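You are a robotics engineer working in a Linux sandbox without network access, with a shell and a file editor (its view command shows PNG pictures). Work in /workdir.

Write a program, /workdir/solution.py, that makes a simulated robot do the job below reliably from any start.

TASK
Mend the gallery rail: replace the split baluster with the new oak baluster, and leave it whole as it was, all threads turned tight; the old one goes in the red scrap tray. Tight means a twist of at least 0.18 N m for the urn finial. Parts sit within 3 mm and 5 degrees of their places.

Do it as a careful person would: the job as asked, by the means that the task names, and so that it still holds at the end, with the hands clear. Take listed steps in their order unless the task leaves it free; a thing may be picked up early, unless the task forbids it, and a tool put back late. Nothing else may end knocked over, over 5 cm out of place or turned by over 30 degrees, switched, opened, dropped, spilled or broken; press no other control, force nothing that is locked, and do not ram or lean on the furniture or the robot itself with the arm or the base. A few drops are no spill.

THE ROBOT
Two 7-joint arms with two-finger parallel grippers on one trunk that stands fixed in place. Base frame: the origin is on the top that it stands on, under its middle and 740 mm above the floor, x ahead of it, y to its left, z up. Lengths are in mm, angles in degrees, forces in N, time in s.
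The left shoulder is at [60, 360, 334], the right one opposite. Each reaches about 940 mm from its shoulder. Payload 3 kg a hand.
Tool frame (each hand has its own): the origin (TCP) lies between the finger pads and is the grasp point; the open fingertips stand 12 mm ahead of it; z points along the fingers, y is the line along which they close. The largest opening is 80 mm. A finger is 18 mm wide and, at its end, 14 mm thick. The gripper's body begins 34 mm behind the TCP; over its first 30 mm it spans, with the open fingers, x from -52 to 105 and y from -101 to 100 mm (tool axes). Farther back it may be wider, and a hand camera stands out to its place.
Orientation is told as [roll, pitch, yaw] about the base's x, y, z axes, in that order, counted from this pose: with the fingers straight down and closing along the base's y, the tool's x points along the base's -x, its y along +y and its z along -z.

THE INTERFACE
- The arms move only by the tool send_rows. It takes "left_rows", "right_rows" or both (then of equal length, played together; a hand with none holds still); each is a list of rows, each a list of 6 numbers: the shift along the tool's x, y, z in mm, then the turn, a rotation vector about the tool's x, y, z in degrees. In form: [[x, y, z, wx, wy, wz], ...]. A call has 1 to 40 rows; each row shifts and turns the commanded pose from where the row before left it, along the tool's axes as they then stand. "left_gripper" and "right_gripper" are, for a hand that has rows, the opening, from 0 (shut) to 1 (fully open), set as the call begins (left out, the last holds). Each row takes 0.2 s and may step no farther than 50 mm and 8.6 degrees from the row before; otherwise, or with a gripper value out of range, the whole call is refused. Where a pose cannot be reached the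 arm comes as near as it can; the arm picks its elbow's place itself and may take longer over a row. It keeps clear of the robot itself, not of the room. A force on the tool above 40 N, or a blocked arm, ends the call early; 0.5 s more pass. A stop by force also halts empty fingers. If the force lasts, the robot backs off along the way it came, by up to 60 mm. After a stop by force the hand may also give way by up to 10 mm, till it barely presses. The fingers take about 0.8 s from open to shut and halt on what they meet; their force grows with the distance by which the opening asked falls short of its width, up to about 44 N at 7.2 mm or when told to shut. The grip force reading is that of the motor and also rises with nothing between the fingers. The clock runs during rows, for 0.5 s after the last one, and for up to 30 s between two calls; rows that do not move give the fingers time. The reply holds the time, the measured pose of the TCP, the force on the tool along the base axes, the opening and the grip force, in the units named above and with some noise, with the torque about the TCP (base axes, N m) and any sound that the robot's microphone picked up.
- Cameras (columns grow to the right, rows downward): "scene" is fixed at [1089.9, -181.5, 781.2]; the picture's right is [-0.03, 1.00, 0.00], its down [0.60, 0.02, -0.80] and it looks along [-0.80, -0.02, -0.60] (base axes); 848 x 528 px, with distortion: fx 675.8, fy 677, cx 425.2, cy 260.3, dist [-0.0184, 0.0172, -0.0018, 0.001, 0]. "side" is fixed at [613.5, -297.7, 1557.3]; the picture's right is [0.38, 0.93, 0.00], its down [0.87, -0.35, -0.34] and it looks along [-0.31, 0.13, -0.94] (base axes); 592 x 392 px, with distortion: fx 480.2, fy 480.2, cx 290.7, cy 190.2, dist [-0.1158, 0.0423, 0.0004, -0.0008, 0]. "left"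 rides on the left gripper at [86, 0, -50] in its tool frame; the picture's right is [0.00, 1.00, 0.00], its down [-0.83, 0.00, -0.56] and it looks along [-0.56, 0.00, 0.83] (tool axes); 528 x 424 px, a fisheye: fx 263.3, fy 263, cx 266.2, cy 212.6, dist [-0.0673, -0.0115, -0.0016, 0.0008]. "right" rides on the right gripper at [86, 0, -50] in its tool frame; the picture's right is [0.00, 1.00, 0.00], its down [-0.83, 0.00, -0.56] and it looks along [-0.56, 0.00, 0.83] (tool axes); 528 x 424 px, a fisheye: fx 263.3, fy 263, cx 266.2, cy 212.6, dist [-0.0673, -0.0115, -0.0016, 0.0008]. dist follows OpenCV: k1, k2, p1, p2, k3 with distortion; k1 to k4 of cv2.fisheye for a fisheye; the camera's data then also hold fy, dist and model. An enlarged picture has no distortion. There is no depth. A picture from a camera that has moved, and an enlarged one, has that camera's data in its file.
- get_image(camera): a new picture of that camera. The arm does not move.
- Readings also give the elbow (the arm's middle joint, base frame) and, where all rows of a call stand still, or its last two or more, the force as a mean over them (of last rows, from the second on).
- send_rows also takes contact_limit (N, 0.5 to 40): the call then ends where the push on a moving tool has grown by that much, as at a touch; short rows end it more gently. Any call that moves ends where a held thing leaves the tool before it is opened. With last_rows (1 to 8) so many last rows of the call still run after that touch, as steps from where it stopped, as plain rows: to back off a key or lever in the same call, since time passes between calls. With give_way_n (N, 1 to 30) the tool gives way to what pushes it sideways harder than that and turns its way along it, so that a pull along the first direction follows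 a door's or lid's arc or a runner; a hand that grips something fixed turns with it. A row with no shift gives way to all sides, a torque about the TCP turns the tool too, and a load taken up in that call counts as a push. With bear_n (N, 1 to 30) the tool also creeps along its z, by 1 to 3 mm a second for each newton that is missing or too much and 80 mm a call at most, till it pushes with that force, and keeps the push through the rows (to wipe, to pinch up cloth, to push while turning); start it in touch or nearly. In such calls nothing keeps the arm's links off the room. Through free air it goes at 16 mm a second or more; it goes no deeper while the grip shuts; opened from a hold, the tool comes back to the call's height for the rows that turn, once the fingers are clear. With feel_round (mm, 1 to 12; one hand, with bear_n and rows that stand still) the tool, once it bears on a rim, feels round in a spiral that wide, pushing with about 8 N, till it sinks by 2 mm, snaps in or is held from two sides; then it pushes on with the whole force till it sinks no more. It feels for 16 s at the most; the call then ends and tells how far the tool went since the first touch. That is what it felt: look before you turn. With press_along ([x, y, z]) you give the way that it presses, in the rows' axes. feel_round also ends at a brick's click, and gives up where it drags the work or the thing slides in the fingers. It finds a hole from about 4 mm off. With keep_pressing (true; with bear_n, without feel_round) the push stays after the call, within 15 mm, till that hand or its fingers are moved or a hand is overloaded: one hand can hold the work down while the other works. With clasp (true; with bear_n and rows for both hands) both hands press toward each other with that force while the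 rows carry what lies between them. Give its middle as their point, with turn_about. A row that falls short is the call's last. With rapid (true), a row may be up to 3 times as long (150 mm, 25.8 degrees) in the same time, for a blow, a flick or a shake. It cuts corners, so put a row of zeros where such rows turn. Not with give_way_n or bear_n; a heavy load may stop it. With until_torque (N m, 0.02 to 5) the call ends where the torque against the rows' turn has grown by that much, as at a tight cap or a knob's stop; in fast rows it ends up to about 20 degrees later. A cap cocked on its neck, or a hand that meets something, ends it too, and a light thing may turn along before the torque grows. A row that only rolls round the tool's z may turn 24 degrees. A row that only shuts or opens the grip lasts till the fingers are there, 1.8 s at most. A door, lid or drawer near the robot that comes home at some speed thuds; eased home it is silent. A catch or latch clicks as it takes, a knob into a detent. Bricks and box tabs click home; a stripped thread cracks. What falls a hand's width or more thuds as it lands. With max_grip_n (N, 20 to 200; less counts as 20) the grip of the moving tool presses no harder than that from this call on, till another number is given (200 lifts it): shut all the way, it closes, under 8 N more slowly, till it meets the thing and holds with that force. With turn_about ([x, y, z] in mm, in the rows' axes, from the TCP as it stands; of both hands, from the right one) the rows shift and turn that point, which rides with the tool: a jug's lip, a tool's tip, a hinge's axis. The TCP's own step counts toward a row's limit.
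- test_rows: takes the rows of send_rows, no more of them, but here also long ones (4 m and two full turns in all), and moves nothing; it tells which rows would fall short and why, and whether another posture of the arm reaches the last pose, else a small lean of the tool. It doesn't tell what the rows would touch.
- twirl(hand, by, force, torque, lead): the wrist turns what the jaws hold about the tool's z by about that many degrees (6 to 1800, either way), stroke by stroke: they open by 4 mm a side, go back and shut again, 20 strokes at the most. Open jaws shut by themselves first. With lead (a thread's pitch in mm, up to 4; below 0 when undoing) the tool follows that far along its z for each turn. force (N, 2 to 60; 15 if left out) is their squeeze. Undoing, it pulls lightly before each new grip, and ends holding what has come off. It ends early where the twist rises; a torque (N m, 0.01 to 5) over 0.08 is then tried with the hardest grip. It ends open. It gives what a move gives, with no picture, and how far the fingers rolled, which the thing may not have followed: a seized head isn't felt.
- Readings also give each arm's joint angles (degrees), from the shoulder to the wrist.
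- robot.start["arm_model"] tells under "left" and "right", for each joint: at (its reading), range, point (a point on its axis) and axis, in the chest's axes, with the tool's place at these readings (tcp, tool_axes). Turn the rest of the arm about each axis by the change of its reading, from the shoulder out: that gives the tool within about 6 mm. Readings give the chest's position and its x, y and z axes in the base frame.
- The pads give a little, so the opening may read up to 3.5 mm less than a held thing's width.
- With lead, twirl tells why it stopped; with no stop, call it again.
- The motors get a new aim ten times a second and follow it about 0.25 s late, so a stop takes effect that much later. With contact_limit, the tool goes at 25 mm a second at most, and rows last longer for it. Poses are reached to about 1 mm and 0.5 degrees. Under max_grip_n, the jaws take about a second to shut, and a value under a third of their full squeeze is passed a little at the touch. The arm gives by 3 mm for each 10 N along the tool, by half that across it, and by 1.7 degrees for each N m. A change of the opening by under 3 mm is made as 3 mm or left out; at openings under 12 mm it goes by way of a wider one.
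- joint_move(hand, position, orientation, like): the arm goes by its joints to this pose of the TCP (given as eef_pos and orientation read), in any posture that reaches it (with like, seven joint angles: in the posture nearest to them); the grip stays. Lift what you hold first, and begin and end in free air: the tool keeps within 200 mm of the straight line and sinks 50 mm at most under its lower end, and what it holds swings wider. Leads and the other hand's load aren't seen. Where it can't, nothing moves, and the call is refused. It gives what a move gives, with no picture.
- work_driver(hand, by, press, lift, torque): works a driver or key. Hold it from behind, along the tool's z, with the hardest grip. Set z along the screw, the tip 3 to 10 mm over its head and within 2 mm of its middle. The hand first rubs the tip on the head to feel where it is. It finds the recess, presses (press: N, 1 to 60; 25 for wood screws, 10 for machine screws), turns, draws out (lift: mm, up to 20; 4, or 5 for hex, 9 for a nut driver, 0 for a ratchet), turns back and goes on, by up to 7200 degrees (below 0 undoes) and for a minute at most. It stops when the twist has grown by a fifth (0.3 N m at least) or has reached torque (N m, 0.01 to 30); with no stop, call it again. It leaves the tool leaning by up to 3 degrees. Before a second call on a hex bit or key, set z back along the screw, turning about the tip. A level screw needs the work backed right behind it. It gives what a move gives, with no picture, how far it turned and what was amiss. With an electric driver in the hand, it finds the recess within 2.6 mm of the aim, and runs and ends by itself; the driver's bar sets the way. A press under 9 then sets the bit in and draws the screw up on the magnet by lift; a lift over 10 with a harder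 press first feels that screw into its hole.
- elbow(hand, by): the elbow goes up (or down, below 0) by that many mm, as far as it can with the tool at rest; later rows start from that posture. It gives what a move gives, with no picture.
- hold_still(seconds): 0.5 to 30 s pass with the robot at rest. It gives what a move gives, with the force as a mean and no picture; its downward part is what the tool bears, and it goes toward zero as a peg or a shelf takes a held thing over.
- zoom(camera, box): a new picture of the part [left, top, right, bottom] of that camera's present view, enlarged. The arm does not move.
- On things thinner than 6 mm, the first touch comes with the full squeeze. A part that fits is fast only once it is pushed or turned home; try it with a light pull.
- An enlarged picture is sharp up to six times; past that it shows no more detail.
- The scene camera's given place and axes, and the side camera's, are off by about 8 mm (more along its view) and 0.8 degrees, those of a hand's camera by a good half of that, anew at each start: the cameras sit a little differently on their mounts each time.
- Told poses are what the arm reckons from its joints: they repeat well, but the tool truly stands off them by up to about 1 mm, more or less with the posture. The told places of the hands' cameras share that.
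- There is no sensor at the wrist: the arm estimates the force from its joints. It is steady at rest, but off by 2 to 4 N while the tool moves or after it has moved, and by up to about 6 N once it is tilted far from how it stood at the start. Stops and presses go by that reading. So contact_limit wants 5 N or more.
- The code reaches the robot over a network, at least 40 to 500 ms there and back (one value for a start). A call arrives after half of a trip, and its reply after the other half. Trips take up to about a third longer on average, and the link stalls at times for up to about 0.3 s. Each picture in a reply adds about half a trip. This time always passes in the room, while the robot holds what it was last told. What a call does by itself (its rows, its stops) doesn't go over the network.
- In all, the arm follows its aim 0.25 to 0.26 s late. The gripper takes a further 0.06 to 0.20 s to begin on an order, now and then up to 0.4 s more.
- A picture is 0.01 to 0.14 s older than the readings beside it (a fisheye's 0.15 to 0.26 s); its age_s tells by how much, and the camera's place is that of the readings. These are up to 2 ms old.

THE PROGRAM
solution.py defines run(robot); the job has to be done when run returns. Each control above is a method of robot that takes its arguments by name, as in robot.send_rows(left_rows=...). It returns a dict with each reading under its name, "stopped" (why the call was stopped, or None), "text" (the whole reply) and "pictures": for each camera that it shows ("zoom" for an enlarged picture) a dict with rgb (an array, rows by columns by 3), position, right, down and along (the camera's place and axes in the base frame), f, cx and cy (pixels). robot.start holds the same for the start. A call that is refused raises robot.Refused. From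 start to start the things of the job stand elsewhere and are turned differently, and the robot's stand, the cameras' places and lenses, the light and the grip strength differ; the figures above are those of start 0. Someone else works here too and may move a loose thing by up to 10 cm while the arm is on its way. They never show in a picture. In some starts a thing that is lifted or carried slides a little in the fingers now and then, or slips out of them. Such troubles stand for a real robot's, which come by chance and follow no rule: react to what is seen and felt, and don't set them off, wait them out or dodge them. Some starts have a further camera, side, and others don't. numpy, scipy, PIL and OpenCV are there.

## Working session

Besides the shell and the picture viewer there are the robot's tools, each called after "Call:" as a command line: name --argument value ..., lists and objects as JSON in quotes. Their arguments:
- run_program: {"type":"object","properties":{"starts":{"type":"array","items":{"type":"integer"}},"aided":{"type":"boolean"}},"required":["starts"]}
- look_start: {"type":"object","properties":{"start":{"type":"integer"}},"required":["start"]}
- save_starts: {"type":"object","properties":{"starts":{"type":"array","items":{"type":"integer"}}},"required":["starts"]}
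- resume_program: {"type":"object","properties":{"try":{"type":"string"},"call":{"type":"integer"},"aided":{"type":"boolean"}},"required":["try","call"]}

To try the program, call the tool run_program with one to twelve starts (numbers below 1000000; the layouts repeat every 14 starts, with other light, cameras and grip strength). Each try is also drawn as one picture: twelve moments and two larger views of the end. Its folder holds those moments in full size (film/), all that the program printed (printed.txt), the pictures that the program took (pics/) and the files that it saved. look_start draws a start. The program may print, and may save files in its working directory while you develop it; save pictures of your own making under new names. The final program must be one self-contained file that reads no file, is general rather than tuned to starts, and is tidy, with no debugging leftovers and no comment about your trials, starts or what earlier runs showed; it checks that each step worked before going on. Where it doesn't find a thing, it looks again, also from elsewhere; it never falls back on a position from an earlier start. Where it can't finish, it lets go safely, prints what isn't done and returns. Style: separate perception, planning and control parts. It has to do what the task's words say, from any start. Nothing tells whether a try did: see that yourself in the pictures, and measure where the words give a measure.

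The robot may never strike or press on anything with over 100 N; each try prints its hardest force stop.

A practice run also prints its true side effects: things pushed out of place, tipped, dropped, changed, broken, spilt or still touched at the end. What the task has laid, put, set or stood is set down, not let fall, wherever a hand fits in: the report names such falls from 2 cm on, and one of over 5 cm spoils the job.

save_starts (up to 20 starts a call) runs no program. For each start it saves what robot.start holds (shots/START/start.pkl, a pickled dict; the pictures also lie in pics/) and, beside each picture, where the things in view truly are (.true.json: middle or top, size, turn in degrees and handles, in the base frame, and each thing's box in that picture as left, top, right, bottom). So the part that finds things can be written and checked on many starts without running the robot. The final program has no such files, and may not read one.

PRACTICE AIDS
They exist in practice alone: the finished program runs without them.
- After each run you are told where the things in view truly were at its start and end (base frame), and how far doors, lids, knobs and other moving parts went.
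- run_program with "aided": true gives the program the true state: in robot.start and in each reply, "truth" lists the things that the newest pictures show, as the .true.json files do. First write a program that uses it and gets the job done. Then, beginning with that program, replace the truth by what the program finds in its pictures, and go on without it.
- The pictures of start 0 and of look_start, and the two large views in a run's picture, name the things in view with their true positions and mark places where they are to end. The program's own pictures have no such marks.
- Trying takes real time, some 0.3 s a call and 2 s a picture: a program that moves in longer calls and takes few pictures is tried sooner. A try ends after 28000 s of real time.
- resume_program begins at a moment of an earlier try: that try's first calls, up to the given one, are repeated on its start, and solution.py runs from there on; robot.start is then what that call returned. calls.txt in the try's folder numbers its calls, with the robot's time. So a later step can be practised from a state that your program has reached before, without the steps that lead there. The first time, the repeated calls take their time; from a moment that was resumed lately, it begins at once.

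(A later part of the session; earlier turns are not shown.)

```bash
cd /workdir; cat src/00_head.py src/20_sight.py | sed -n 1,470p
```

```text
"""Replace the split baluster of the gallery rail.

The rail is taken apart from the top (finials, top rail, sub rail), the split
baluster is laid in the scrap tray, the new one is set in its mortise, and the
parts go back in the order of the assembly card.

Sections: geometry, part models, perception, planning, control, the job.
Lengths are in mm, angles in degrees, poses are 4 x 4 matrices.
"""
import re
from collections import deque, namedtuple
from contextlib import suppress
from copy import copy
from functools import cached_property
from itertools import product

import cv2
import numpy as np
from scipy import ndimage
from scipy.optimize import least_squares
from scipy.spatial.transform import Rotation

HANDS = ("left", "right")


class Trouble(Exception):
    """A step did not work as planned."""


class NoWay(Trouble):
    """The arm cannot or will not get to a place."""


# =============================================================================
# Geometry
# =============================================================================

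X, Y, Z = np.eye(3)
FINGERS_DOWN = np.diag([-1.0, 1.0, -1.0])
CORNERS = np.array(list(product((-1, 1), repeat=3)))


def pose(position=(0, 0, 0), axes=np.eye(3)):
    T = np.eye(4)
    T[:3, :3], T[:3, 3] = axes, position
    return T


def rotation(vector):
    return Rotation.from_rotvec(vector, degrees=True).as_matrix()


def rotation_vector(R):
    return Rotation.from_matrix(R).as_rotvec(degrees=True)


def turn(axis, angle):
    return pose(axes=rotation(axis * angle))


def flat_pose(x, y, z=0.0, yaw=0.0):
    return pose((x, y, z), rotation(Z * yaw))


def shifted(T, offset):
    return pose(T[:3, 3] + offset, T[:3, :3])


def inverse(T):
    return pose(-T[:3, :3].T @ T[:3, 3], T[:3, :3].T)


def apply(T, points):
    return np.asarray(points, float) @ T[:3, :3].T + T[:3, 3]


def twist(six):
    """The pose given by a shift and a rotation vector."""
    return pose(six[:3], rotation(six[3:]))


def untwist(T):
    return np.r_[T[:3, 3], rotation_vector(T[:3, :3])]


def heading(vector):
    return np.degrees(np.arctan2(vector[1], vector[0]))


def angle_between(a, b):
    return np.degrees(np.arctan2(np.linalg.norm(np.cross(a, b)), np.dot(a, b)))


def unit(v):
    return v / np.maximum(np.linalg.norm(v, axis=-1, keepdims=True), 1e-9)


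def tool_down(position, yaw):
    return pose(position, rotation(Z * yaw) @ FINGERS_DOWN)


def interpolate(A, B, step, swing):
    """Poses on the straight way from A (left out) to B."""
    move, spin = B[:3, 3] - A[:3, 3], rotation_vector(A[:3, :3].T @ B[:3, :3])
    count = int(np.ceil(max(np.linalg.norm(move) / step, np.linalg.norm(spin) / swing, 1e-6)))
    return [pose(A[:3, 3] + move * s, A[:3, :3] @ rotation(spin * s))
            for s in np.arange(1, count + 1) / count]


class Boxes:
    """A set of oriented boxes."""

    def __init__(self, centre=(), axes=(), half=()):
        self.centre = np.reshape(centre, (-1, 3))
        self.axes = np.reshape(axes, (-1, 3, 3))
        self.half = np.reshape(half, (-1, 3))

    @classmethod
    def spanning(cls, *spans):
        """Boxes along the axes, each given as (x0, x1, y0, y1, z0, z1)."""
        spans = np.reshape(spans, (-1, 3, 2))
        return cls(spans.mean(2), [np.eye(3)] * len(spans), np.ptp(spans, axis=2) / 2)

    def __add__(self, other):
        return Boxes(np.r_[self.centre, other.centre], np.r_[self.axes, other.axes],
                     np.r_[self.half, other.half])

    def at(self, T):
        return Boxes(apply(T, self.centre), T[:3, :3] @ self.axes, self.half)

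    def distance(self, points):
        """Signed distance of points (..., 3) from each box (..., boxes)."""
        local = (points[..., None, None, :] - self.centre[:, None]) @ self.axes
        out = np.abs(local[..., 0, :]) - self.half
        return np.linalg.norm(np.maximum(out, 0), axis=-1) + np.minimum(out.max(-1), 0)

    def gap(self, poses, other):
        """Lower bound of the distance to other boxes, with these carried to each of the poses."""
        if not len(self.half) or not len(other.half):
            return np.full(len(poses), np.inf)
        axes = poses[:, None, :3, :3] @ self.axes
        centre = self.centre @ poses[:, :3, :3].transpose(0, 2, 1) + poses[:, None, :3, 3]
        offset = (other.centre - centre[:, :, None])[..., None, :]
        overlap = np.abs(axes.transpose(0, 1, 3, 2)[:, :, None] @ other.axes)
        along_own = (np.abs(offset @ axes[:, :, None])[..., 0, :] - self.half[:, None]
                     - (overlap @ other.half[..., None])[..., 0])
        along_other = (np.abs(offset @ other.axes)[..., 0, :] - other.half
                       - (self.half[:, None, None] @ overlap)[..., 0, :])
        return np.maximum(along_own.max(-1), along_other.max(-1)).min((1, 2))

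    def lowest(self, poses):
        """Height of the lowest corner at each of the poses."""
        up = poses[:, 2, :3]
        reach = (np.abs(np.einsum("ni,bij->nbj", up, self.axes)) * self.half).sum(-1)
        return (up @ self.centre.T + poses[:, 2, 3:] - reach).min(1)


# =============================================================================
# Perception: pictures, and the pose of a part from its edges
# =============================================================================

CAMERA_ON_TOOL = pose((86, 0, -50), rotation(Y * -34.29) @ np.c_[Y, -X, Z])


class Mount:
    """How a hand's camera is off.

    pose: where it truly sits on its tool; drift: of its told place from the arm's readings; cast: of its colours
    """

    def __init__(self, drift=0.0):
        self.pose, self.drift, self.cast = CAMERA_ON_TOOL, drift, 0.0


class View:
    """A picture of a hand's camera. The cover is the part of the hand that blocks the view."""

    def __init__(self, picture, mount, cover=Shape()):
        self.picture, self.mount = picture, mount
        self.rgb = picture["rgb"]
        self.height, self.width = self.rgb.shape[:2]
        axes = Rotation.from_matrix(np.c_[picture["right"], picture["down"], picture["along"]]).as_matrix()
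        self.tool = pose(np.array(picture["position"]) - mount.drift, axes) @ inverse(CAMERA_ON_TOOL)
        self.cover = cover

    @property
    def camera(self):
        return self.tool @ self.mount.pose

    @cached_property
    def logarithm(self):
        return np.log(cv2.GaussianBlur(self.rgb.astype(np.float32), (0, 0), 0.6) + 20)

    @cached_property
    def tints(self):
        """Warmth (red over green) and yellowness (green over blue) of each pixel."""
        return -np.diff(np.log(cv2.GaussianBlur(self.rgb.astype(np.float32), (0, 0), 1) + 8), axis=2)

    def tints_at(self, points, others=Shape()):
        """Which of the points this view shows, and the tints there."""
        pixels, seen = self.project(points)
        seen[seen] = ~(self.cover.at(self.tool) + others).hides(self.camera[:3, 3], points[seen])
        u, v = np.moveaxis(np.rint(pixels * seen[..., None]).astype(int), -1, 0)
        return seen, self.tints[v, u]

    def colours_at(self, points, others=Shape()):
        """Which of the points this view shows, and which of them show each colour."""
        seen, tints = self.tints_at(points, others)
        warmth, yellowness = np.moveaxis(tints - self.mount.cast, -1, 0)
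        return seen, {"table": seen & (warmth < -0.16) & (np.abs(yellowness) < 0.1),
                      "wood": seen & (warmth > 0.03) & (warmth < 0.45) & (yellowness > 0.05),
                      "red": seen & (warmth > 0.45),
                      "blue": seen & (warmth < -0.15) & (yellowness < -0.28)}

    def project(self, points):
        """Pixels of points, and which of them lie in the picture."""
        p = self.picture
        x, y, z = np.moveaxis(apply(inverse(self.camera), points), -1, 0)
        if p.get("model") == "fisheye":
            radius = np.maximum(np.hypot(x, y), 1e-9)
            angle = np.arctan2(radius, z)
            bent = angle * np.polyval([*p["dist"][::-1], 1], angle ** 2)
            u, v, seen = x * bent / radius, y * bent / radius, (angle < 1.3) & (bent < 0.97)
        else:
            u, v, seen = x / np.maximum(z, 1), y / np.maximum(z, 1), z > 1
        u, v = u * p["f"] + p["cx"], v * p.get("fy", p["f"]) + p["cy"]
        return np.stack([u, v], -1), seen & (u > 2) & (u < self.width - 3) & (v > 2) & (v < self.height - 3)

    def visible_edges(self, shape, others, most):
        """Points on the outline and the creases of a shape that this view shows."""
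        eye = self.camera[:3, 3]
        point, _, normal_a, normal_b = shape.edges.transpose(1, 0, 2)
        sight = unit(eye - point)
        a, b = (sight * normal_a).sum(1), (sight * normal_b).sum(1)
        crease = (np.minimum(a, b) > 0) & ((normal_a * normal_b).sum(1) < 0.8)
        edges = shape.edges[(a * b < 0) | crease]
        pixels, seen = self.project(edges[:, 0])
        step = np.linalg.norm(self.project(edges[:, 0] + edges[:, 1] * EDGE_SPACING)[0] - pixels, axis=1)
        edges, step = edges[seen], step[seen]
        keep = np.diff(np.floor(np.cumsum(step) / max(4.0, step.sum() / (2 * most))), prepend=0) > 0
        edges = edges[keep]
        return edges[~(shape.blank() + others + self.cover.at(self.tool)).hides(eye, edges[:, 0])]

    def edges_across(self, pixels, normals, reach, count=6):
        """Offsets along the normals and strengths of the clearest edges that cross them."""
        offsets = np.arange(-reach - 2, reach + 3)
        line = pixels[:, None] + normals[:, None] * offsets[:, None]
        tangents = normals[:, None, ::-1] * [1, -1]
        profile = np.mean([cv2.remap(self.logarithm, (line + tangents * k).astype(np.float32), None,
                                     cv2.INTER_LINEAR, borderMode=cv2.BORDER_REPLICATE)
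                           for k in (-3, -1.5, 0, 1.5, 3)], 0)
        slope = np.linalg.norm(profile[:, 2:] - profile[:, :-2], axis=2)
        before, here, after = slope[:, :-2], slope[:, 1:-1], slope[:, 2:]
        strength = np.where((here > before) & (here >= after), here ** 2 / (here ** 2 + 0.12 ** 2), 0)
        place = offsets[2:-2] + 0.5 * (after - before) / np.maximum(2 * here - before - after, 1e-6)
        order = np.argsort(-strength * (1 - 0.3 * np.abs(offsets[2:-2]) / reach), axis=1)[:, :count]
        return np.take_along_axis(place, order, 1), np.take_along_axis(strength, order, 1)


Fit = namedtuple("Fit", "pose match count information")


def edge_observations(views, shape, others, centre, spread):
    """For each edge point: how it moves with the pose, the picture's edges near it, and its pixels per mm."""
    found = []
    for view in views:
        edges = view.visible_edges(shape, others, 1200 // max(len(views), 2))
        if len(edges) < 8:
            continue
        points = edges[:, 0]
        pixels = view.project(points)[0]
        along = unit(view.project(points + edges[:, 1] * 0.1)[0] - pixels)
        normals = along[:, ::-1] * [1, -1]
        slide = np.stack([((view.project(points + axis * 0.1)[0] - pixels) * normals).sum(1) / 0.1
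                          for axis in centre[:3, :3].T], 1)
        motion = np.c_[slide, np.radians(np.cross(apply(inverse(centre), points), slide))]
        reach = int(np.clip(2.5 * np.percentile(np.linalg.norm(motion * spread, axis=1), 80), 4, 70))
        found.append((motion, *view.edges_across(pixels, normals, reach), np.linalg.norm(slide, axis=1)))
    return [np.concatenate(column) for column in zip(*found)]


def align(observations, starts, width, prior, stiffness):
    """Draws each start onto the picture's edges; gives the best change of pose, its match and its information."""
    motion, places, strengths, scale = observations
    fine = np.hypot(0.7, 0.15 * scale)
    change = starts
    for blur in np.r_[np.geomspace(1, 0.08, 8), 0, 0, 0]:
        tolerance = np.hypot(fine, blur * np.linalg.norm(motion * width, axis=1))
        miss = places - (change @ motion.T)[..., None]
        weights = strengths * np.exp(-0.5 * (miss / (1.5 * tolerance[:, None])) ** 2)
        best = weights.argmax(2)[..., None]
        miss, match = (np.take_along_axis(a, best, 2)[..., 0] for a in (miss, weights))
        weight = match / tolerance ** 2 * min(1.0, 150 / len(motion))
        information = (motion.T * weight[:, None]) @ motion
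        pull = (weight * miss) @ motion + (prior - change) * stiffness
        change = change + np.linalg.solve(information + np.diag(stiffness), pull[..., None])[..., 0]
    winner = np.argmax(match.mean(1) - 0.002 * ((change - prior) ** 2 * stiffness).sum(1))
    return change[winner], match[winner].mean(), information[winner]


def fit_pose(views, shape, guess, spread, others=Shape(), pivot=None):
    """The pose near the guess at which the shape's edges lie best on those in the pictures.

    spread: how far the guess may be off along and about the axes of the pivot,
    which is the guess itself unless given.
    """
    pivot = guess if pivot is None else pivot
    spread = np.array(spread, float)
    total, random = np.zeros(6), np.random.default_rng(0)
    for search, tries in ((spread, 48), (np.minimum(spread, [1.5] * 3 + [0.7] * 3), 12),
                          (np.minimum(spread, [0.4] * 3 + [0.2] * 3), 1)):
        centre = pivot @ twist(total)
        observations = edge_observations(views, shape.at(centre @ inverse(pivot) @ guess), others, centre, search)
        if not observations:
            return Fit(guess, 0.0, 0, np.zeros((6, 6)))
        starts = np.r_[np.zeros((1, 6)), random.normal(0, search, (tries - 1, 6))]
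        change, match, information = align(observations, starts, search / 3, -total, spread ** -2.0)
        total = untwist(twist(total) @ twist(change))
    return Fit(pivot @ twist(total) @ inverse(pivot) @ guess, match, len(observations[0]), information)


def zoom_boxes(view, shape, others, margin, largest=190):
    """Square parts of the picture that together show the shape."""
    points = view.visible_edges(shape, others, 600)[:, 0]
    if len(points) < 8:
        return []
    pixels = view.project(points)[0]
    pad = margin * view.picture["f"] / np.linalg.norm(points - view.camera[:3, 3], axis=1).min() + 4
    long = pixels[:, np.argmax(np.ptp(pixels, axis=0))]
    count = min(int(np.ptp(long) / largest) + 1, 3)
    groups = ((long - long.min()) / (np.ptp(long) + 1) * count).astype(int)
    boxes = []
    for group in np.unique(groups):
        low, high = pixels[groups == group].min(0), pixels[groups == group].max(0)
        side = int(np.clip((high - low).max() + 2 * pad, 70, 300))
        left, top = np.clip((low + high - side) / 2, 0, [view.width - side, view.height - side]).astype(int).tolist()
        boxes.append([left, top, left + side, top + side])
    return boxes


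def solve_mount(sightings):
    """The camera's place on the tool and the frame's pose, from fits of the frame made from several tool poses.

    Each sighting is the tool's pose, the mount that the fit assumed, and the fit.
    """
    arm_error = np.diag(np.array([0.4] * 3 + [0.06] * 3) ** 2)
    first = sightings[0][2].pose
    frame = flat_pose(*first[:2, 3], 0, heading(first[:3, 0]))
    whiteners = [np.linalg.inv(np.linalg.cholesky(np.linalg.inv(fit.information + 1e-3 * np.eye(6)) + arm_error))
                 for _, _, fit in sightings]

    def residuals(x):
        mount, found = CAMERA_ON_TOOL @ twist(x[:6]), frame @ twist(x[6:])
        misses = [whitener @ untwist(inverse(fit.pose) @ tool @ assumed @ inverse(tool @ mount) @ found)
                  for (tool, assumed, fit), whitener in zip(sightings, whiteners)]
        return np.r_[np.ravel(misses), x[:3] / 5, x[3:6] / 0.6, x[8] / 0.4, x[9:11] / 0.05]

    result = least_squares(residuals, np.zeros(12), loss="soft_l1", f_scale=2)
    return CAMERA_ON_TOOL @ twist(result.x[:6]), frame @ twist(result.x[6:])


# =============================================================================
# Perception: the table from above, and where things lie on it
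# =============================================================================

CELL = 5.0
GRID = np.stack(np.meshgrid(np.arange(-500, 950, CELL), np.arange(-800, 800, CELL), [0.0], indexing="ij"), -1)[:, :, 0]


def on_grid(layer, points):
    index = np.rint((np.asarray(points)[..., :2] - GRID[0, 0, :2]) / CELL).astype(int)
    index = np.clip(index, 0, np.array(layer.shape) - 1)
    return layer[index[..., 0], index[..., 1]]


def room_inside(mask):
    return (ndimage.distance_transform_edt(mask) - ndimage.distance_transform_edt(~mask)) * CELL


def best_rectangle(layer, size):
    """The rectangle of that size, turned in any way, that takes in most of a layer."""
    side, (length, width), found = int(np.hypot(*layer.shape)), (np.array(size) / CELL).astype(int), []
    centre = np.array(layer.shape[::-1]) / 2
    for yaw in range(180):
        warp = cv2.getRotationMatrix2D(tuple(centre), yaw, 1)
        warp[:, 2] += side / 2 - centre
        share = cv2.blur(cv2.warpAffine(layer.astype(np.float32), warp, (side, side)), (length, width))
        found.append((share.max(), warp, np.argwhere(share > share.max() - 0.002).mean(0)))
    _, warp, (row, column) = max(found, key=lambda option: option[0])
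    rows, columns = np.indices((side, side))
    inside = (np.abs(rows - row) < width / 2) & (np.abs(columns - column) < length / 2)
    return cv2.warpAffine(inside.astype(np.float32), warp, layer.shape[::-1], flags=cv2.WARP_INVERSE_MAP) > 0.5


def colour_cast(views):
    """How far a camera's tints are off, going by the table, which is the coolest large patch at the robot's foot."""
    points = GRID[np.linalg.norm(GRID - X * 130, axis=-1) < 260]
    tints = np.concatenate([tints[seen] for seen, tints in (view.tints_at(points) for view in views)])
    return np.median(tints[tints[:, 0] < np.percentile(tints[:, 0], 40)], 0) - TABLE_TINT


class Table:
    """Where the table top is, and where it has been seen bare. The robot's feet stand on it."""

    def __init__(self, feet):
        self.from_feet = np.min([np.linalg.norm(GRID - foot, axis=-1) for foot in feet], 0)
        self.bare = np.zeros(GRID.shape[:2], bool)
        self.inside = np.full(self.bare.shape, -1000.0)

    def map(self, views):
        share = share_of_colour(views, GRID, "table")
        bare = ndimage.binary_opening(share > 0, iterations=2)
        if bare.sum() * CELL ** 2 < 400 ** 2:
            raise Trouble("the table is not in sight")
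        inside = best_rectangle(np.sqrt(share) + 40 * (self.from_feet < 25), TABLE_SIZE)
        self.bare, self.inside = bare & inside, room_inside(inside)

    def depth(self, points):
        """How far points lie inside the table's edge."""
        return on_grid(self.inside, points)


def colour_layers(views, colour, height, others):
    """For a level above the table: how much it looks like a thing of that colour, and how much like the table."""
    shown, thing, table = np.zeros((3,) + GRID.shape[:2], np.float32)
    for view in views:
        seen, colours = view.colours_at(GRID + Z * height, others)
        shown += seen
        thing += colours[colour]
        table += colours["table"]
    shown = np.maximum(shown, 1)
    return (thing - table) / shown, (np.minimum(2 * table, shown) - thing) / shown


def outline_candidates(views, colour, slabs, allowed, others=Shape(), count=4):
    """Flat poses at which slabs (length, width, height) of that colour show against the table, the best first."""
    layers = [colour_layers(views, colour, height, others) for _, _, height in slabs]
    yaws = np.arange(0, 180, 180 if slabs[0][0] == slabs[0][1] else 4)
    scores = np.zeros((len(yaws),) + allowed.shape, np.float32)
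    for (length, width, _), (thing, table) in zip(slabs, layers):
        span = np.arange(-int(length / CELL / 2) - 12, int(length / CELL / 2) + 13) * CELL
        x, y = np.meshgrid(span, span, indexing="ij")
        for score, yaw in zip(scores, np.radians(yaws)):
            beyond = np.maximum(np.abs(x * np.cos(yaw) + y * np.sin(yaw)) - length / 2,
                                np.abs(y * np.cos(yaw) - x * np.sin(yaw)) - width / 2)
            for layer, kernel in ((thing, np.clip(0.5 - beyond / CELL, 0, 1)), (table, (beyond > 4) & (beyond < 20))):
                score += cv2.filter2D(layer, -1, (kernel / kernel.sum()).astype(np.float32)) / len(slabs)
    best, found = np.where(allowed, scores.max(0), -1), []
    while len(found) < count and best.max() > 0.4:
        cell = np.unravel_index(np.argmax(best), best.shape)
        found.append(flat_pose(*GRID[cell], yaws[np.argmax(scores[:, cell[0], cell[1]])]))
        best[np.linalg.norm(GRID - GRID[cell], axis=-1) < 30] = -1
    return found


def share_of_colour(views, points, colour, others=Shape()):
    """For each point, the share of the views of it that show that colour there."""
    looks = [view.colours_at(points, others) for view in views]
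    return sum(colours[colour] for _, colours in looks) / np.maximum(sum(seen for seen, _ in looks), 2)
```

```bash
cd /workdir; cat src/25_scene.py src/35_plan.py; cat dev/x9.py dev/res.sh dev/sl.sh dev/build.sh
```

```text
# =============================================================================
# Perception: what is known of the scene
# =============================================================================

CLUTTER_HEIGHT, LOW_CLUTTER_HEIGHT = 280.0, 170.0


def boxes_over(mask, height, strip=10):
    """Boxes on the table that cover a mask, strip by strip."""
    spans = []
    for column in range(0, mask.shape[1] - strip, strip):
        for rows, in ndimage.find_objects(ndimage.label(mask[:, column:column + strip].any(1))[0]):
            columns = column + np.flatnonzero(mask[rows, column:column + strip].any(0))
            low, high = GRID[rows.start, columns[0]], GRID[rows.stop - 1, columns[-1]]
            spans.append((low[0], high[0], low[1], high[1], 0, height))
    return Boxes.spanning(*spans)


class Scene:
    """The parts of the job, the table, and whatever else stands on it."""

    def __init__(self, feet):
        self.table = Table(feet)
        self.clutter = Boxes.spanning((-500, 950, -800, 800, 0, CLUTTER_HEIGHT))
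        self.frame = Part("gallery base", FRAME_KIND)
        self.balusters = [Part("baluster", BALUSTER_KIND, flat_pose(x, 0, BALUSTER_SEAT)) for x in MORTISES]
        self.sub_rail = Part("sub rail", SUB_RAIL_KIND, flat_pose(0, 0, POST_TOP))
        self.top_rail = Part("top rail", TOP_RAIL_KIND, flat_pose(0, 0, TOP_RAIL_SEAT))
        self.finials = [Part("finial", FINIAL_KIND, flat_pose(x, 0, FINIAL_SEAT)) for x in STUDS]
        self.new = Part("new baluster", BALUSTER_KIND)
        self.tray = Part("scrap tray", TRAY_KIND)
        self.split = None
        self.parts = [self.frame, *self.balusters, self.sub_rail, self.top_rail, *self.finials, self.new, self.tray]
        for part in self.parts:
            if part.seat is not None:
                part.put(part.seat, self.frame)

    def seated(self):
        return [part for part in self.parts if part.base is self.frame]

    def loose(self):
        return [part for part in self.parts if part.base is None and part.offset is not None]

    def standing(self, skip=()):
        """The parts with a known place, apart from those in a hand."""
        seated = self.seated() if self.frame.offset is not None else []
        return [part for part in self.loose() + seated if part not in skip]

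    def lying_on(self, part):
        """What has to come off before this part can be taken."""
        if part.base is not self.frame:
            return []
        return [other for other in self.seated() if other.seat[2, 3] > part.seat[2, 3]]

    def in_tray(self, baluster):
        """Whether both its ends lie inside the tray and under its rim."""
        ends = apply(inverse(self.tray.pose) @ baluster.pose, [Z * 0, Z * 142])
        return baluster.base is None and (np.abs(ends) < [90, 60, 28]).all()

    def assembly(self, skip=()):
        """The frame with all that sits in it, as one shape."""
        return sum((part.kind.shape.at(part.offset) for part in self.seated() if part not in skip), FRAME)

    def screens(self, skip=()):
        """The parts as obstacles to the view. The tray is open, so it hides nothing."""
        return sum((part.kind.shape.blank().at(part.pose) for part in self.standing(skip) if part is not self.tray),
                   Shape())

    def boxes(self, skip=()):
        return sum((part.kind.boxes.at(part.pose) for part in self.standing(skip)), Boxes())

    def obstacles(self, skip=()):
        return self.boxes(skip) + self.clutter

    def footprint(self, parts):
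        """Distance of each grid cell from these parts, seen from above."""
        mask = np.zeros(GRID.shape[:2], np.uint8)
        for part in parts:
            boxes = part.kind.boxes.at(part.pose)
            corners = boxes.centre[:, None] + (boxes.half[:, None] * CORNERS) @ boxes.axes.transpose(0, 2, 1)
            cells = np.rint((corners.reshape(-1, 3) - GRID[0, 0])[:, 1::-1] / CELL).astype(np.int32)
            cv2.fillConvexPoly(mask, cv2.convexHull(cells), 1)
        return ndimage.distance_transform_edt(mask == 0) * CELL if mask.any() else np.full(mask.shape, 1000.0)

    def mark_clutter(self):
        """Takes every patch of the table that is neither bare nor explained for an obstacle.

        The assembly card leans away from the gallery, so it is low on that side.
        """
        table, near_parts = self.table, self.footprint(self.standing())
        near_robot = (table.from_feet < 150) | (np.linalg.norm(GRID, axis=-1) < 100)
        unknown = ~table.bare & (table.inside > 10) & (near_parts > 70) & ~near_robot
        unknown, low = ndimage.binary_opening(unknown, iterations=3), self.footprint([self.frame]) < 130
        table.bare |= (near_parts < 30) & (table.inside > 0) & ~near_robot
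        self.clutter = boxes_over(unknown & low, LOW_CLUTTER_HEIGHT) + boxes_over(unknown & ~low, CLUTTER_HEIGHT)

    def nearest_work(self, foot):
        """The end of the gallery that lies nearest to an arm's foot."""
        if self.frame.offset is None:
            return X * 250
        ends = apply(self.frame.pose, [X * x for x in STUDS])
        return ends[np.argmin(np.linalg.norm(ends - foot, axis=1))]

    def within_room(self, points):
        """Not negative where a hand is over the table or high in front of the robot."""
        x, y, z = points.T
        high = np.minimum.reduce([z - 350, x, 720 - x, 520 - np.abs(y)])
        return np.maximum(self.table.depth(points) + 100, high)


# =============================================================================
# Planning: views, grasps and places to park
# =============================================================================

APPROACH = 45.0         # the last straight stretch to a grasp
CARRY_HEIGHT = 80.0     # above all that lies loose
FINIAL_GRIP = 30.0
FINGER_ROOM = 42.0
HAND_ROOM = {"top rail": 120, "sub rail": 120, "baluster": 160, "tray": 160}   # from the middle, for a tall neighbour
LEAST_STROKE, LONGEST_STROKE = 24, 150


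def viewing_pose(target, bearing, distance, lean=0.0):
    """A tool pose whose camera looks down at the target along a bearing, leaning further from the vertical by lean."""
    T = tool_down((0, 0, 0), bearing) @ turn(Y, -lean)
    sight = rotation(Y * -25) @ Z
    return shifted(T, target - apply(T, CAMERA_ON_TOOL[:3, 3] + sight * distance))


def backed(T, distance):
    return T @ pose(-Z * distance)


def raised(T, height):
    return shifted(T, Z * height)


def all_round(T, step):
    return [turn(Z, angle) @ T for angle in range(0, 360, step)]


def leaning_grasp(height, lean, short=0.0, camera_to_foot=True):
    """On an upright part's axis at that height, the fingers leaning from it and stopping short of it."""
    return backed(pose(Z * height, rotation(Y * -lean)) @ turn(X, 180) @ turn(Z, 180 * camera_to_foot), short)


# grasps: tool poses in the part's axes, for taking it off the frame and putting it on;
# spare_grasps: further ones, for moving it about on the table; symmetry: the turn about its z that leaves it the same;
# width: what the fingers hold; play: how much wider they open; look: where the tool stands to see it, from the grasp;
# pins: its points that have to meet the frame; entry: how high over its seat they meet it
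Handling = namedtuple("Handling", "grasps spare_grasps symmetry width play look pins entry")
RAIL_GRASPS = all_round(tool_down(Z * 15.5, 0) @ turn(Y, 12), 180)
RAIL_LOOK, RAIL_PINS = pose((70, 0, -150)), [X * x for x in STUDS]
SPARE_RAIL_GRASPS = [T for lean in (-20, 25, 40) for T in all_round(tool_down(Z * 16, 0) @ turn(Y, lean), 180)]
END_TO_END = [leaning_grasp(28, 90, 4) @ turn(Z, side) @ turn(Y, lean) for side in (-90, 90) for lean in (0, 25, 45)]
HANDLING = {
    "finial": Handling(all_round(tool_down(Z * FINIAL_GRIP, 0), 30),
                       [T for lean, side in ((36, True), (62, False)) for T in all_round(leaning_grasp(30, lean, 7, side), 45)]
                       + [leaning_grasp(30, lean, 7, side) for lean, side in (
                           (65, True), (90, True), (90, False), (115, False), (135, False))] + END_TO_END,
                       30, 34, 22, pose(-Z * 70), [Z * 0], STUD_TOP - FINIAL_SEAT),
    "top rail": Handling(RAIL_GRASPS, SPARE_RAIL_GRASPS,
                         180, 51, 23, RAIL_LOOK, RAIL_PINS, STUD_TOP - TOP_RAIL_SEAT),
    "sub rail": Handling(RAIL_GRASPS + all_round(tool_down(Z * 14, 0), 180), SPARE_RAIL_GRASPS,
                         180, 40, 24, RAIL_LOOK, RAIL_PINS, STUD_TOP - POST_TOP),
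    "baluster": Handling([T for lean in (55, 48) for T in all_round(leaning_grasp(123, lean, 8), 90)],
                         [T for height in (123, 20, 54) for lean, side in ((55, True), (90, True), (90, False), (125, False))
                          for T in all_round(leaning_grasp(height, lean, 7, side), 90)],
                         90, 22, 9, pose(-Z * 90), [Z * 0], BASE_TOP - BALUSTER_SEAT),
}


def handling(part):
    return HANDLING[part.kind.name]


def width_held(part, grasp):
    end_to_end = abs(grasp[2, 1]) > 0.7
    return 2 * part.kind.boxes.half[0, 2] if end_to_end else handling(part).width


def opening_for(part, grasp):
    return width_held(part, grasp) + handling(part).play


def is_rail(part):
    return part.kind is TOP_RAIL_KIND or part.kind is SUB_RAIL_KIND


def turns_of(part, T, least_step=0):
    """The poses that look the same as T."""
    return [T @ spin for spin in all_round(pose(), max(handling(part).symmetry, least_step))]


def way_in(part, T):
    """From where the part is looked at to its grasp T."""
    return [T @ handling(part).look, backed(T, APPROACH), T]


def way_out(part, T, on_frame):
    """From the grasp T into free air."""
    if not on_frame:
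        return [raised(T, CARRY_HEIGHT)]
    if part.kind is BALUSTER_KIND:
        return [raised(T, 26), shifted(T, Z * 62 - unit(T[:3, 2] * [1, 1, 0]) * 70)]
    return [raised(T, handling(part).entry + 30)]


def parking_gap(part, other):
    """Room to leave between two parts on the table, so that the fingers get at either."""
    return 60 if any(thing.kind is BALUSTER_KIND for thing in (part, other)) else FINGER_ROOM


Goal = namedtuple("Goal", "places merit")   # the places of a goal differ only in how the part is turned
Access = namedtuple("Access", "place postures score rolls")
Transfer = namedtuple("Transfer", "arm grasp pick drop")


class Dispatcher:
    """Chooses the arm, the grasp and the goal for moving a part."""

    def __init__(self, planner):
        self.planner, self.scene = planner, planner.scene

    def seat(self, part):
        """A rail goes back the way round that it was, if it can."""
        return [Goal([Place(T, self.scene.frame)], -5.0 * (is_rail(part) and T[0, 0] < 0))
                for T in turns_of(part, part.seat)]

    def scrap_places(self):
        return [Goal([Place(T, self.scene.tray) for T in turns_of(self.scene.split, spot @ resting.pose)], merit)
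                for y, yaw, merit in ((0, 0, 0), (15, 0, -0.5), (-15, 0, -0.5), (0, 18, -1), (0, -18, -1))
                for spot in [flat_pose(0, y, TRAY_FLOOR, yaw)] for resting in BALUSTER_KIND.restings]

    def parking(self, part):
        """Places where a part can wait. The best for the sub rail is on the top rail."""
        scene, below = self.scene, self.scene.top_rail
        room = np.minimum(room_inside(scene.table.bare) - 12, scene.table.inside - 22)
        for other in scene.standing([part]):
            if other.base is not scene.frame:
                room = np.minimum(room, scene.footprint([other]) - parking_gap(part, other))
                if part.kind is FINIAL_KIND:
                    room = np.minimum(room, np.linalg.norm(GRID - other.middle, axis=-1) - HAND_ROOM.get(other.kind.name, 0))
        goals = []
        for rank, (size, restings) in enumerate(resting_sizes(part.kind).items()):
            goals += [Goal([Place(T) for resting in restings for T in turns_of(part, spot @ resting, 60)], merit - 10 * rank)
                      for spot, merit in self.spots(room, *size[:2], part.middle)]
        if part is scene.sub_rail and below.base is None and not below.lost and np.allclose(below.pose[2], [0, 0, 1, 0], atol=1):
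            goals.append(Goal([Place(T, below) for T in turns_of(part, pose(Z * (FINIAL_SEAT - TOP_RAIL_SEAT)))], 8))
        return goals

    def spots(self, room, length, width, origin, count=30):
        """Different flat poses at which a rectangle has room, each with its merit, the best first."""
        centres = GRID[::2, ::2][room[::2, ::2] > width / 2]
        yaws = np.arange(0, 180, 5 if length > width else 180)
        points = np.array(list(product(np.linspace(-length, length, 13) / 2, (-width / 2, 0, width / 2), [0])))
        spare = np.transpose([on_grid(room, centres[:, None] + apply(turn(Z, yaw), points)).min(1) for yaw in yaws])
        merit = (np.minimum(spare, 50) / 50 + np.minimum(self.scene.table.depth(centres), 200)[:, None] / 200
                 + (np.minimum(centres[:, 0], 200) / 200 - np.linalg.norm((centres - origin)[:, :2], axis=1) / 400)[:, None])
        merit[spare < 0] = -np.inf
        found = []
        while len(found) < count and np.isfinite(merit).any():
            i, j = np.unravel_index(np.argmax(merit), merit.shape)
            found.append((flat_pose(*centres[i], yaws[j]), merit[i, j]))
            alike = np.abs((yaws - yaws[j] + 90) % 180 - 90) < 20
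            merit[np.ix_(np.linalg.norm(centres - centres[i], axis=1) < 55, alike)] = -np.inf
        return found

    def parking_with_room_left(self, part):
        """The same, but for a finial first the places that keep room for the rails."""
        scene, roomy = self.scene, []
        if part.kind is FINIAL_KIND and scene.top_rail.base is scene.frame:
            with suppress(Trouble):
                stand_in = Part(scene.top_rail.name, TOP_RAIL_KIND)
                stand_in.put(self.transfer(scene.top_rail, self.parking(scene.top_rail)).drop.place.pose)
                scene.parts.append(stand_in)
                roomy = self.parking(part)
                scene.parts.pop()
        return [Goal(places, merit + 5) for places, merit in roomy] + self.parking(part)

    def stopovers(self, part, goals):
        """Parking places for a part that cannot go to its goal at once, first those from where it can."""
        onward = [(arm, grasp) for arm in self.planner.arms.values() for grasp in handling(part).grasps
                  if self.drops(arm, part, grasp, goals, None, 1)]
        found = []
        for places, merit in self.parking(part):
            usable = len(found) < 8 and [place for place in places
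                                         if any(self.access(arm, part, place, grasp) for arm, grasp in onward)]
            found += [Goal(usable, merit + 20)] if usable else []
        return found + [Goal(places, merit + self.planner.random.uniform(0, 3)) for places, merit in self.parking(part)]

    def access(self, arm, part, place, grasp, near=None):
        """How the arm gets to a part at a place and away with it, or None.

        A parking place has to leave some room to spare, and a thread room to roll.
        """
        T, on_frame = place.pose @ grasp, place.base is self.scene.frame
        skip, opening = [part] + self.scene.lying_on(part), opening_for(part, grasp)
        reaches = self.planner.reaches(arm, way_in(part, T) + way_out(part, T, on_frame), opening, skip, 2.5, near,
                                       part.kind.boxes.at(inverse(grasp)), 2, 10 * (place is not part and not place.base))
        found = [Access(place, postures, score, (0, 0)) for postures, score in reaches]
        if found and on_frame and part.kind is FINIAL_KIND:
            found = found[::len(found) // 12 + 1]
            ranges = self.planner.roll_ranges(arm, [access.postures[2] for access in found], opening, skip)
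            found = [access._replace(score=access.score + 1.5 * np.log(min(np.ptp(rolls), LONGEST_STROKE) / 60), rolls=rolls)
                     for access, rolls in zip(found, ranges) if np.ptp(rolls) >= LEAST_STROKE and rolls[1] >= LEAST_STROKE / 2]
        return max(found, key=lambda access: access.score, default=None)

    def picks(self, part, grasps):
        """Arms and grasps that get at a part where it is, the best first."""
        found = [(arm, grasp, self.access(arm, part, part, grasp)) for arm in self.planner.arms.values() for grasp in grasps]
        return sorted((pick for pick in found if pick[2]), key=lambda pick: -pick[2].score)

    def drops(self, arm, part, grasp, goals, near, enough=5):
        """Ways to bring a part that is held by this grasp to one of the goals, the best first.

        A rail is awkward to swing round, so that counts against a place.
        """
        found = []
        for places, merit in sorted(goals, key=lambda goal: -goal.merit):
            ways = []
            for access in filter(None, (self.access(arm, part, place, grasp, near) for place in places)):
                swing = is_rail(part) * angle_between(access.place.pose[:3, 0], part.pose[:3, 0])
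                ways.append(access._replace(score=access.score + merit - swing / 60))
            found += sorted(ways, key=lambda access: -access.score)[:1]
            if len(found) == enough:
                break
        return sorted(found, key=lambda access: -access.score)

    def transfer(self, part, goals):
        """The best way to take a part up and to bring it to one of the goals."""
        grasps, options = handling(part).grasps, []
        if self.scene.frame not in [part.base] + [goal.places[0].base for goal in goals]:
            grasps = grasps + handling(part).spare_grasps
        for arm, grasp, pick in self.picks(part, grasps):
            if part.kind is not FINIAL_KIND or sum(option.arm is arm for option in options) < 4:
                options += [Transfer(arm, grasp, pick, drop)
                            for drop in self.drops(arm, part, grasp, goals, pick.postures[-1])]
        options.sort(key=lambda option: -option.pick.score - option.drop.score)
        for attempts, option in product((400, 2000), options[:8]):
            with suppress(NoWay):
                self.planner.route(option.arm, option.pick.postures[-1], option.drop.postures[-1],
                                   width_held(part, option.grasp), part.kind.boxes.at(inverse(option.grasp)),
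                                   [part] + self.scene.lying_on(part), True, attempts)
                return option
        raise Trouble(f"no way to move the {part.name}")
def run(robot):
    global MOST_SETBACKS
    MOST_SETBACKS=8
    job=Job(Spy(robot)); job.work(); job.finish()
#!/bin/bash
# res.sh run:start:call ...
cd /workdir; s=""; for a in "$@"; do IFS=: read r n c <<<"$a"; s="$s'/workdir/runs/$(printf %03d $((10#$r)))_start$n/state_$(printf %04d $((10#$c)))*',"; done
(echo "STATES=[$s]"; cat dev/${X:-x10}.py) > /tmp/x.py; dev/build.sh /tmp/x.py
#!/bin/bash
# short log: sl.sh run start [maxwidth]
grep -vE " zoom |get_image|>> head pan, ?tilt: [^|]*$" /workdir/runs/$(printf %03d $((10#$1)))_start$2/log.txt | sed -E 's/head pan, ?tilt: [^|]*\| //; s/ rows=/ /; s/send_rows/S/; s/joint_move/J/; s/ lead=\S* force=\S*//; s/, /,/g; s/\.0([],])/\1/g; s/ sd=.*//; s/ +/ /g; s/contact_limit/cl/; s/ t=[0-9.]+//; s/; the commanded pose.*//; s/the force on the tool changed by as much as was asked/touch/' | cut -c1-${3:-200}
#!/bin/bash
# build.sh            -> final file ; build.sh dev/x.py -> dev build with wrapper and experiment
cd /workdir
if [ -z "$1" ]; then cat src/*.py > solution.py; else cat src/*.py dev/wrap.py "$1" > solution.py; fi
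python3 -c "import ast;ast.parse(open('/workdir/solution.py').read())" && wc -l solution.py
```

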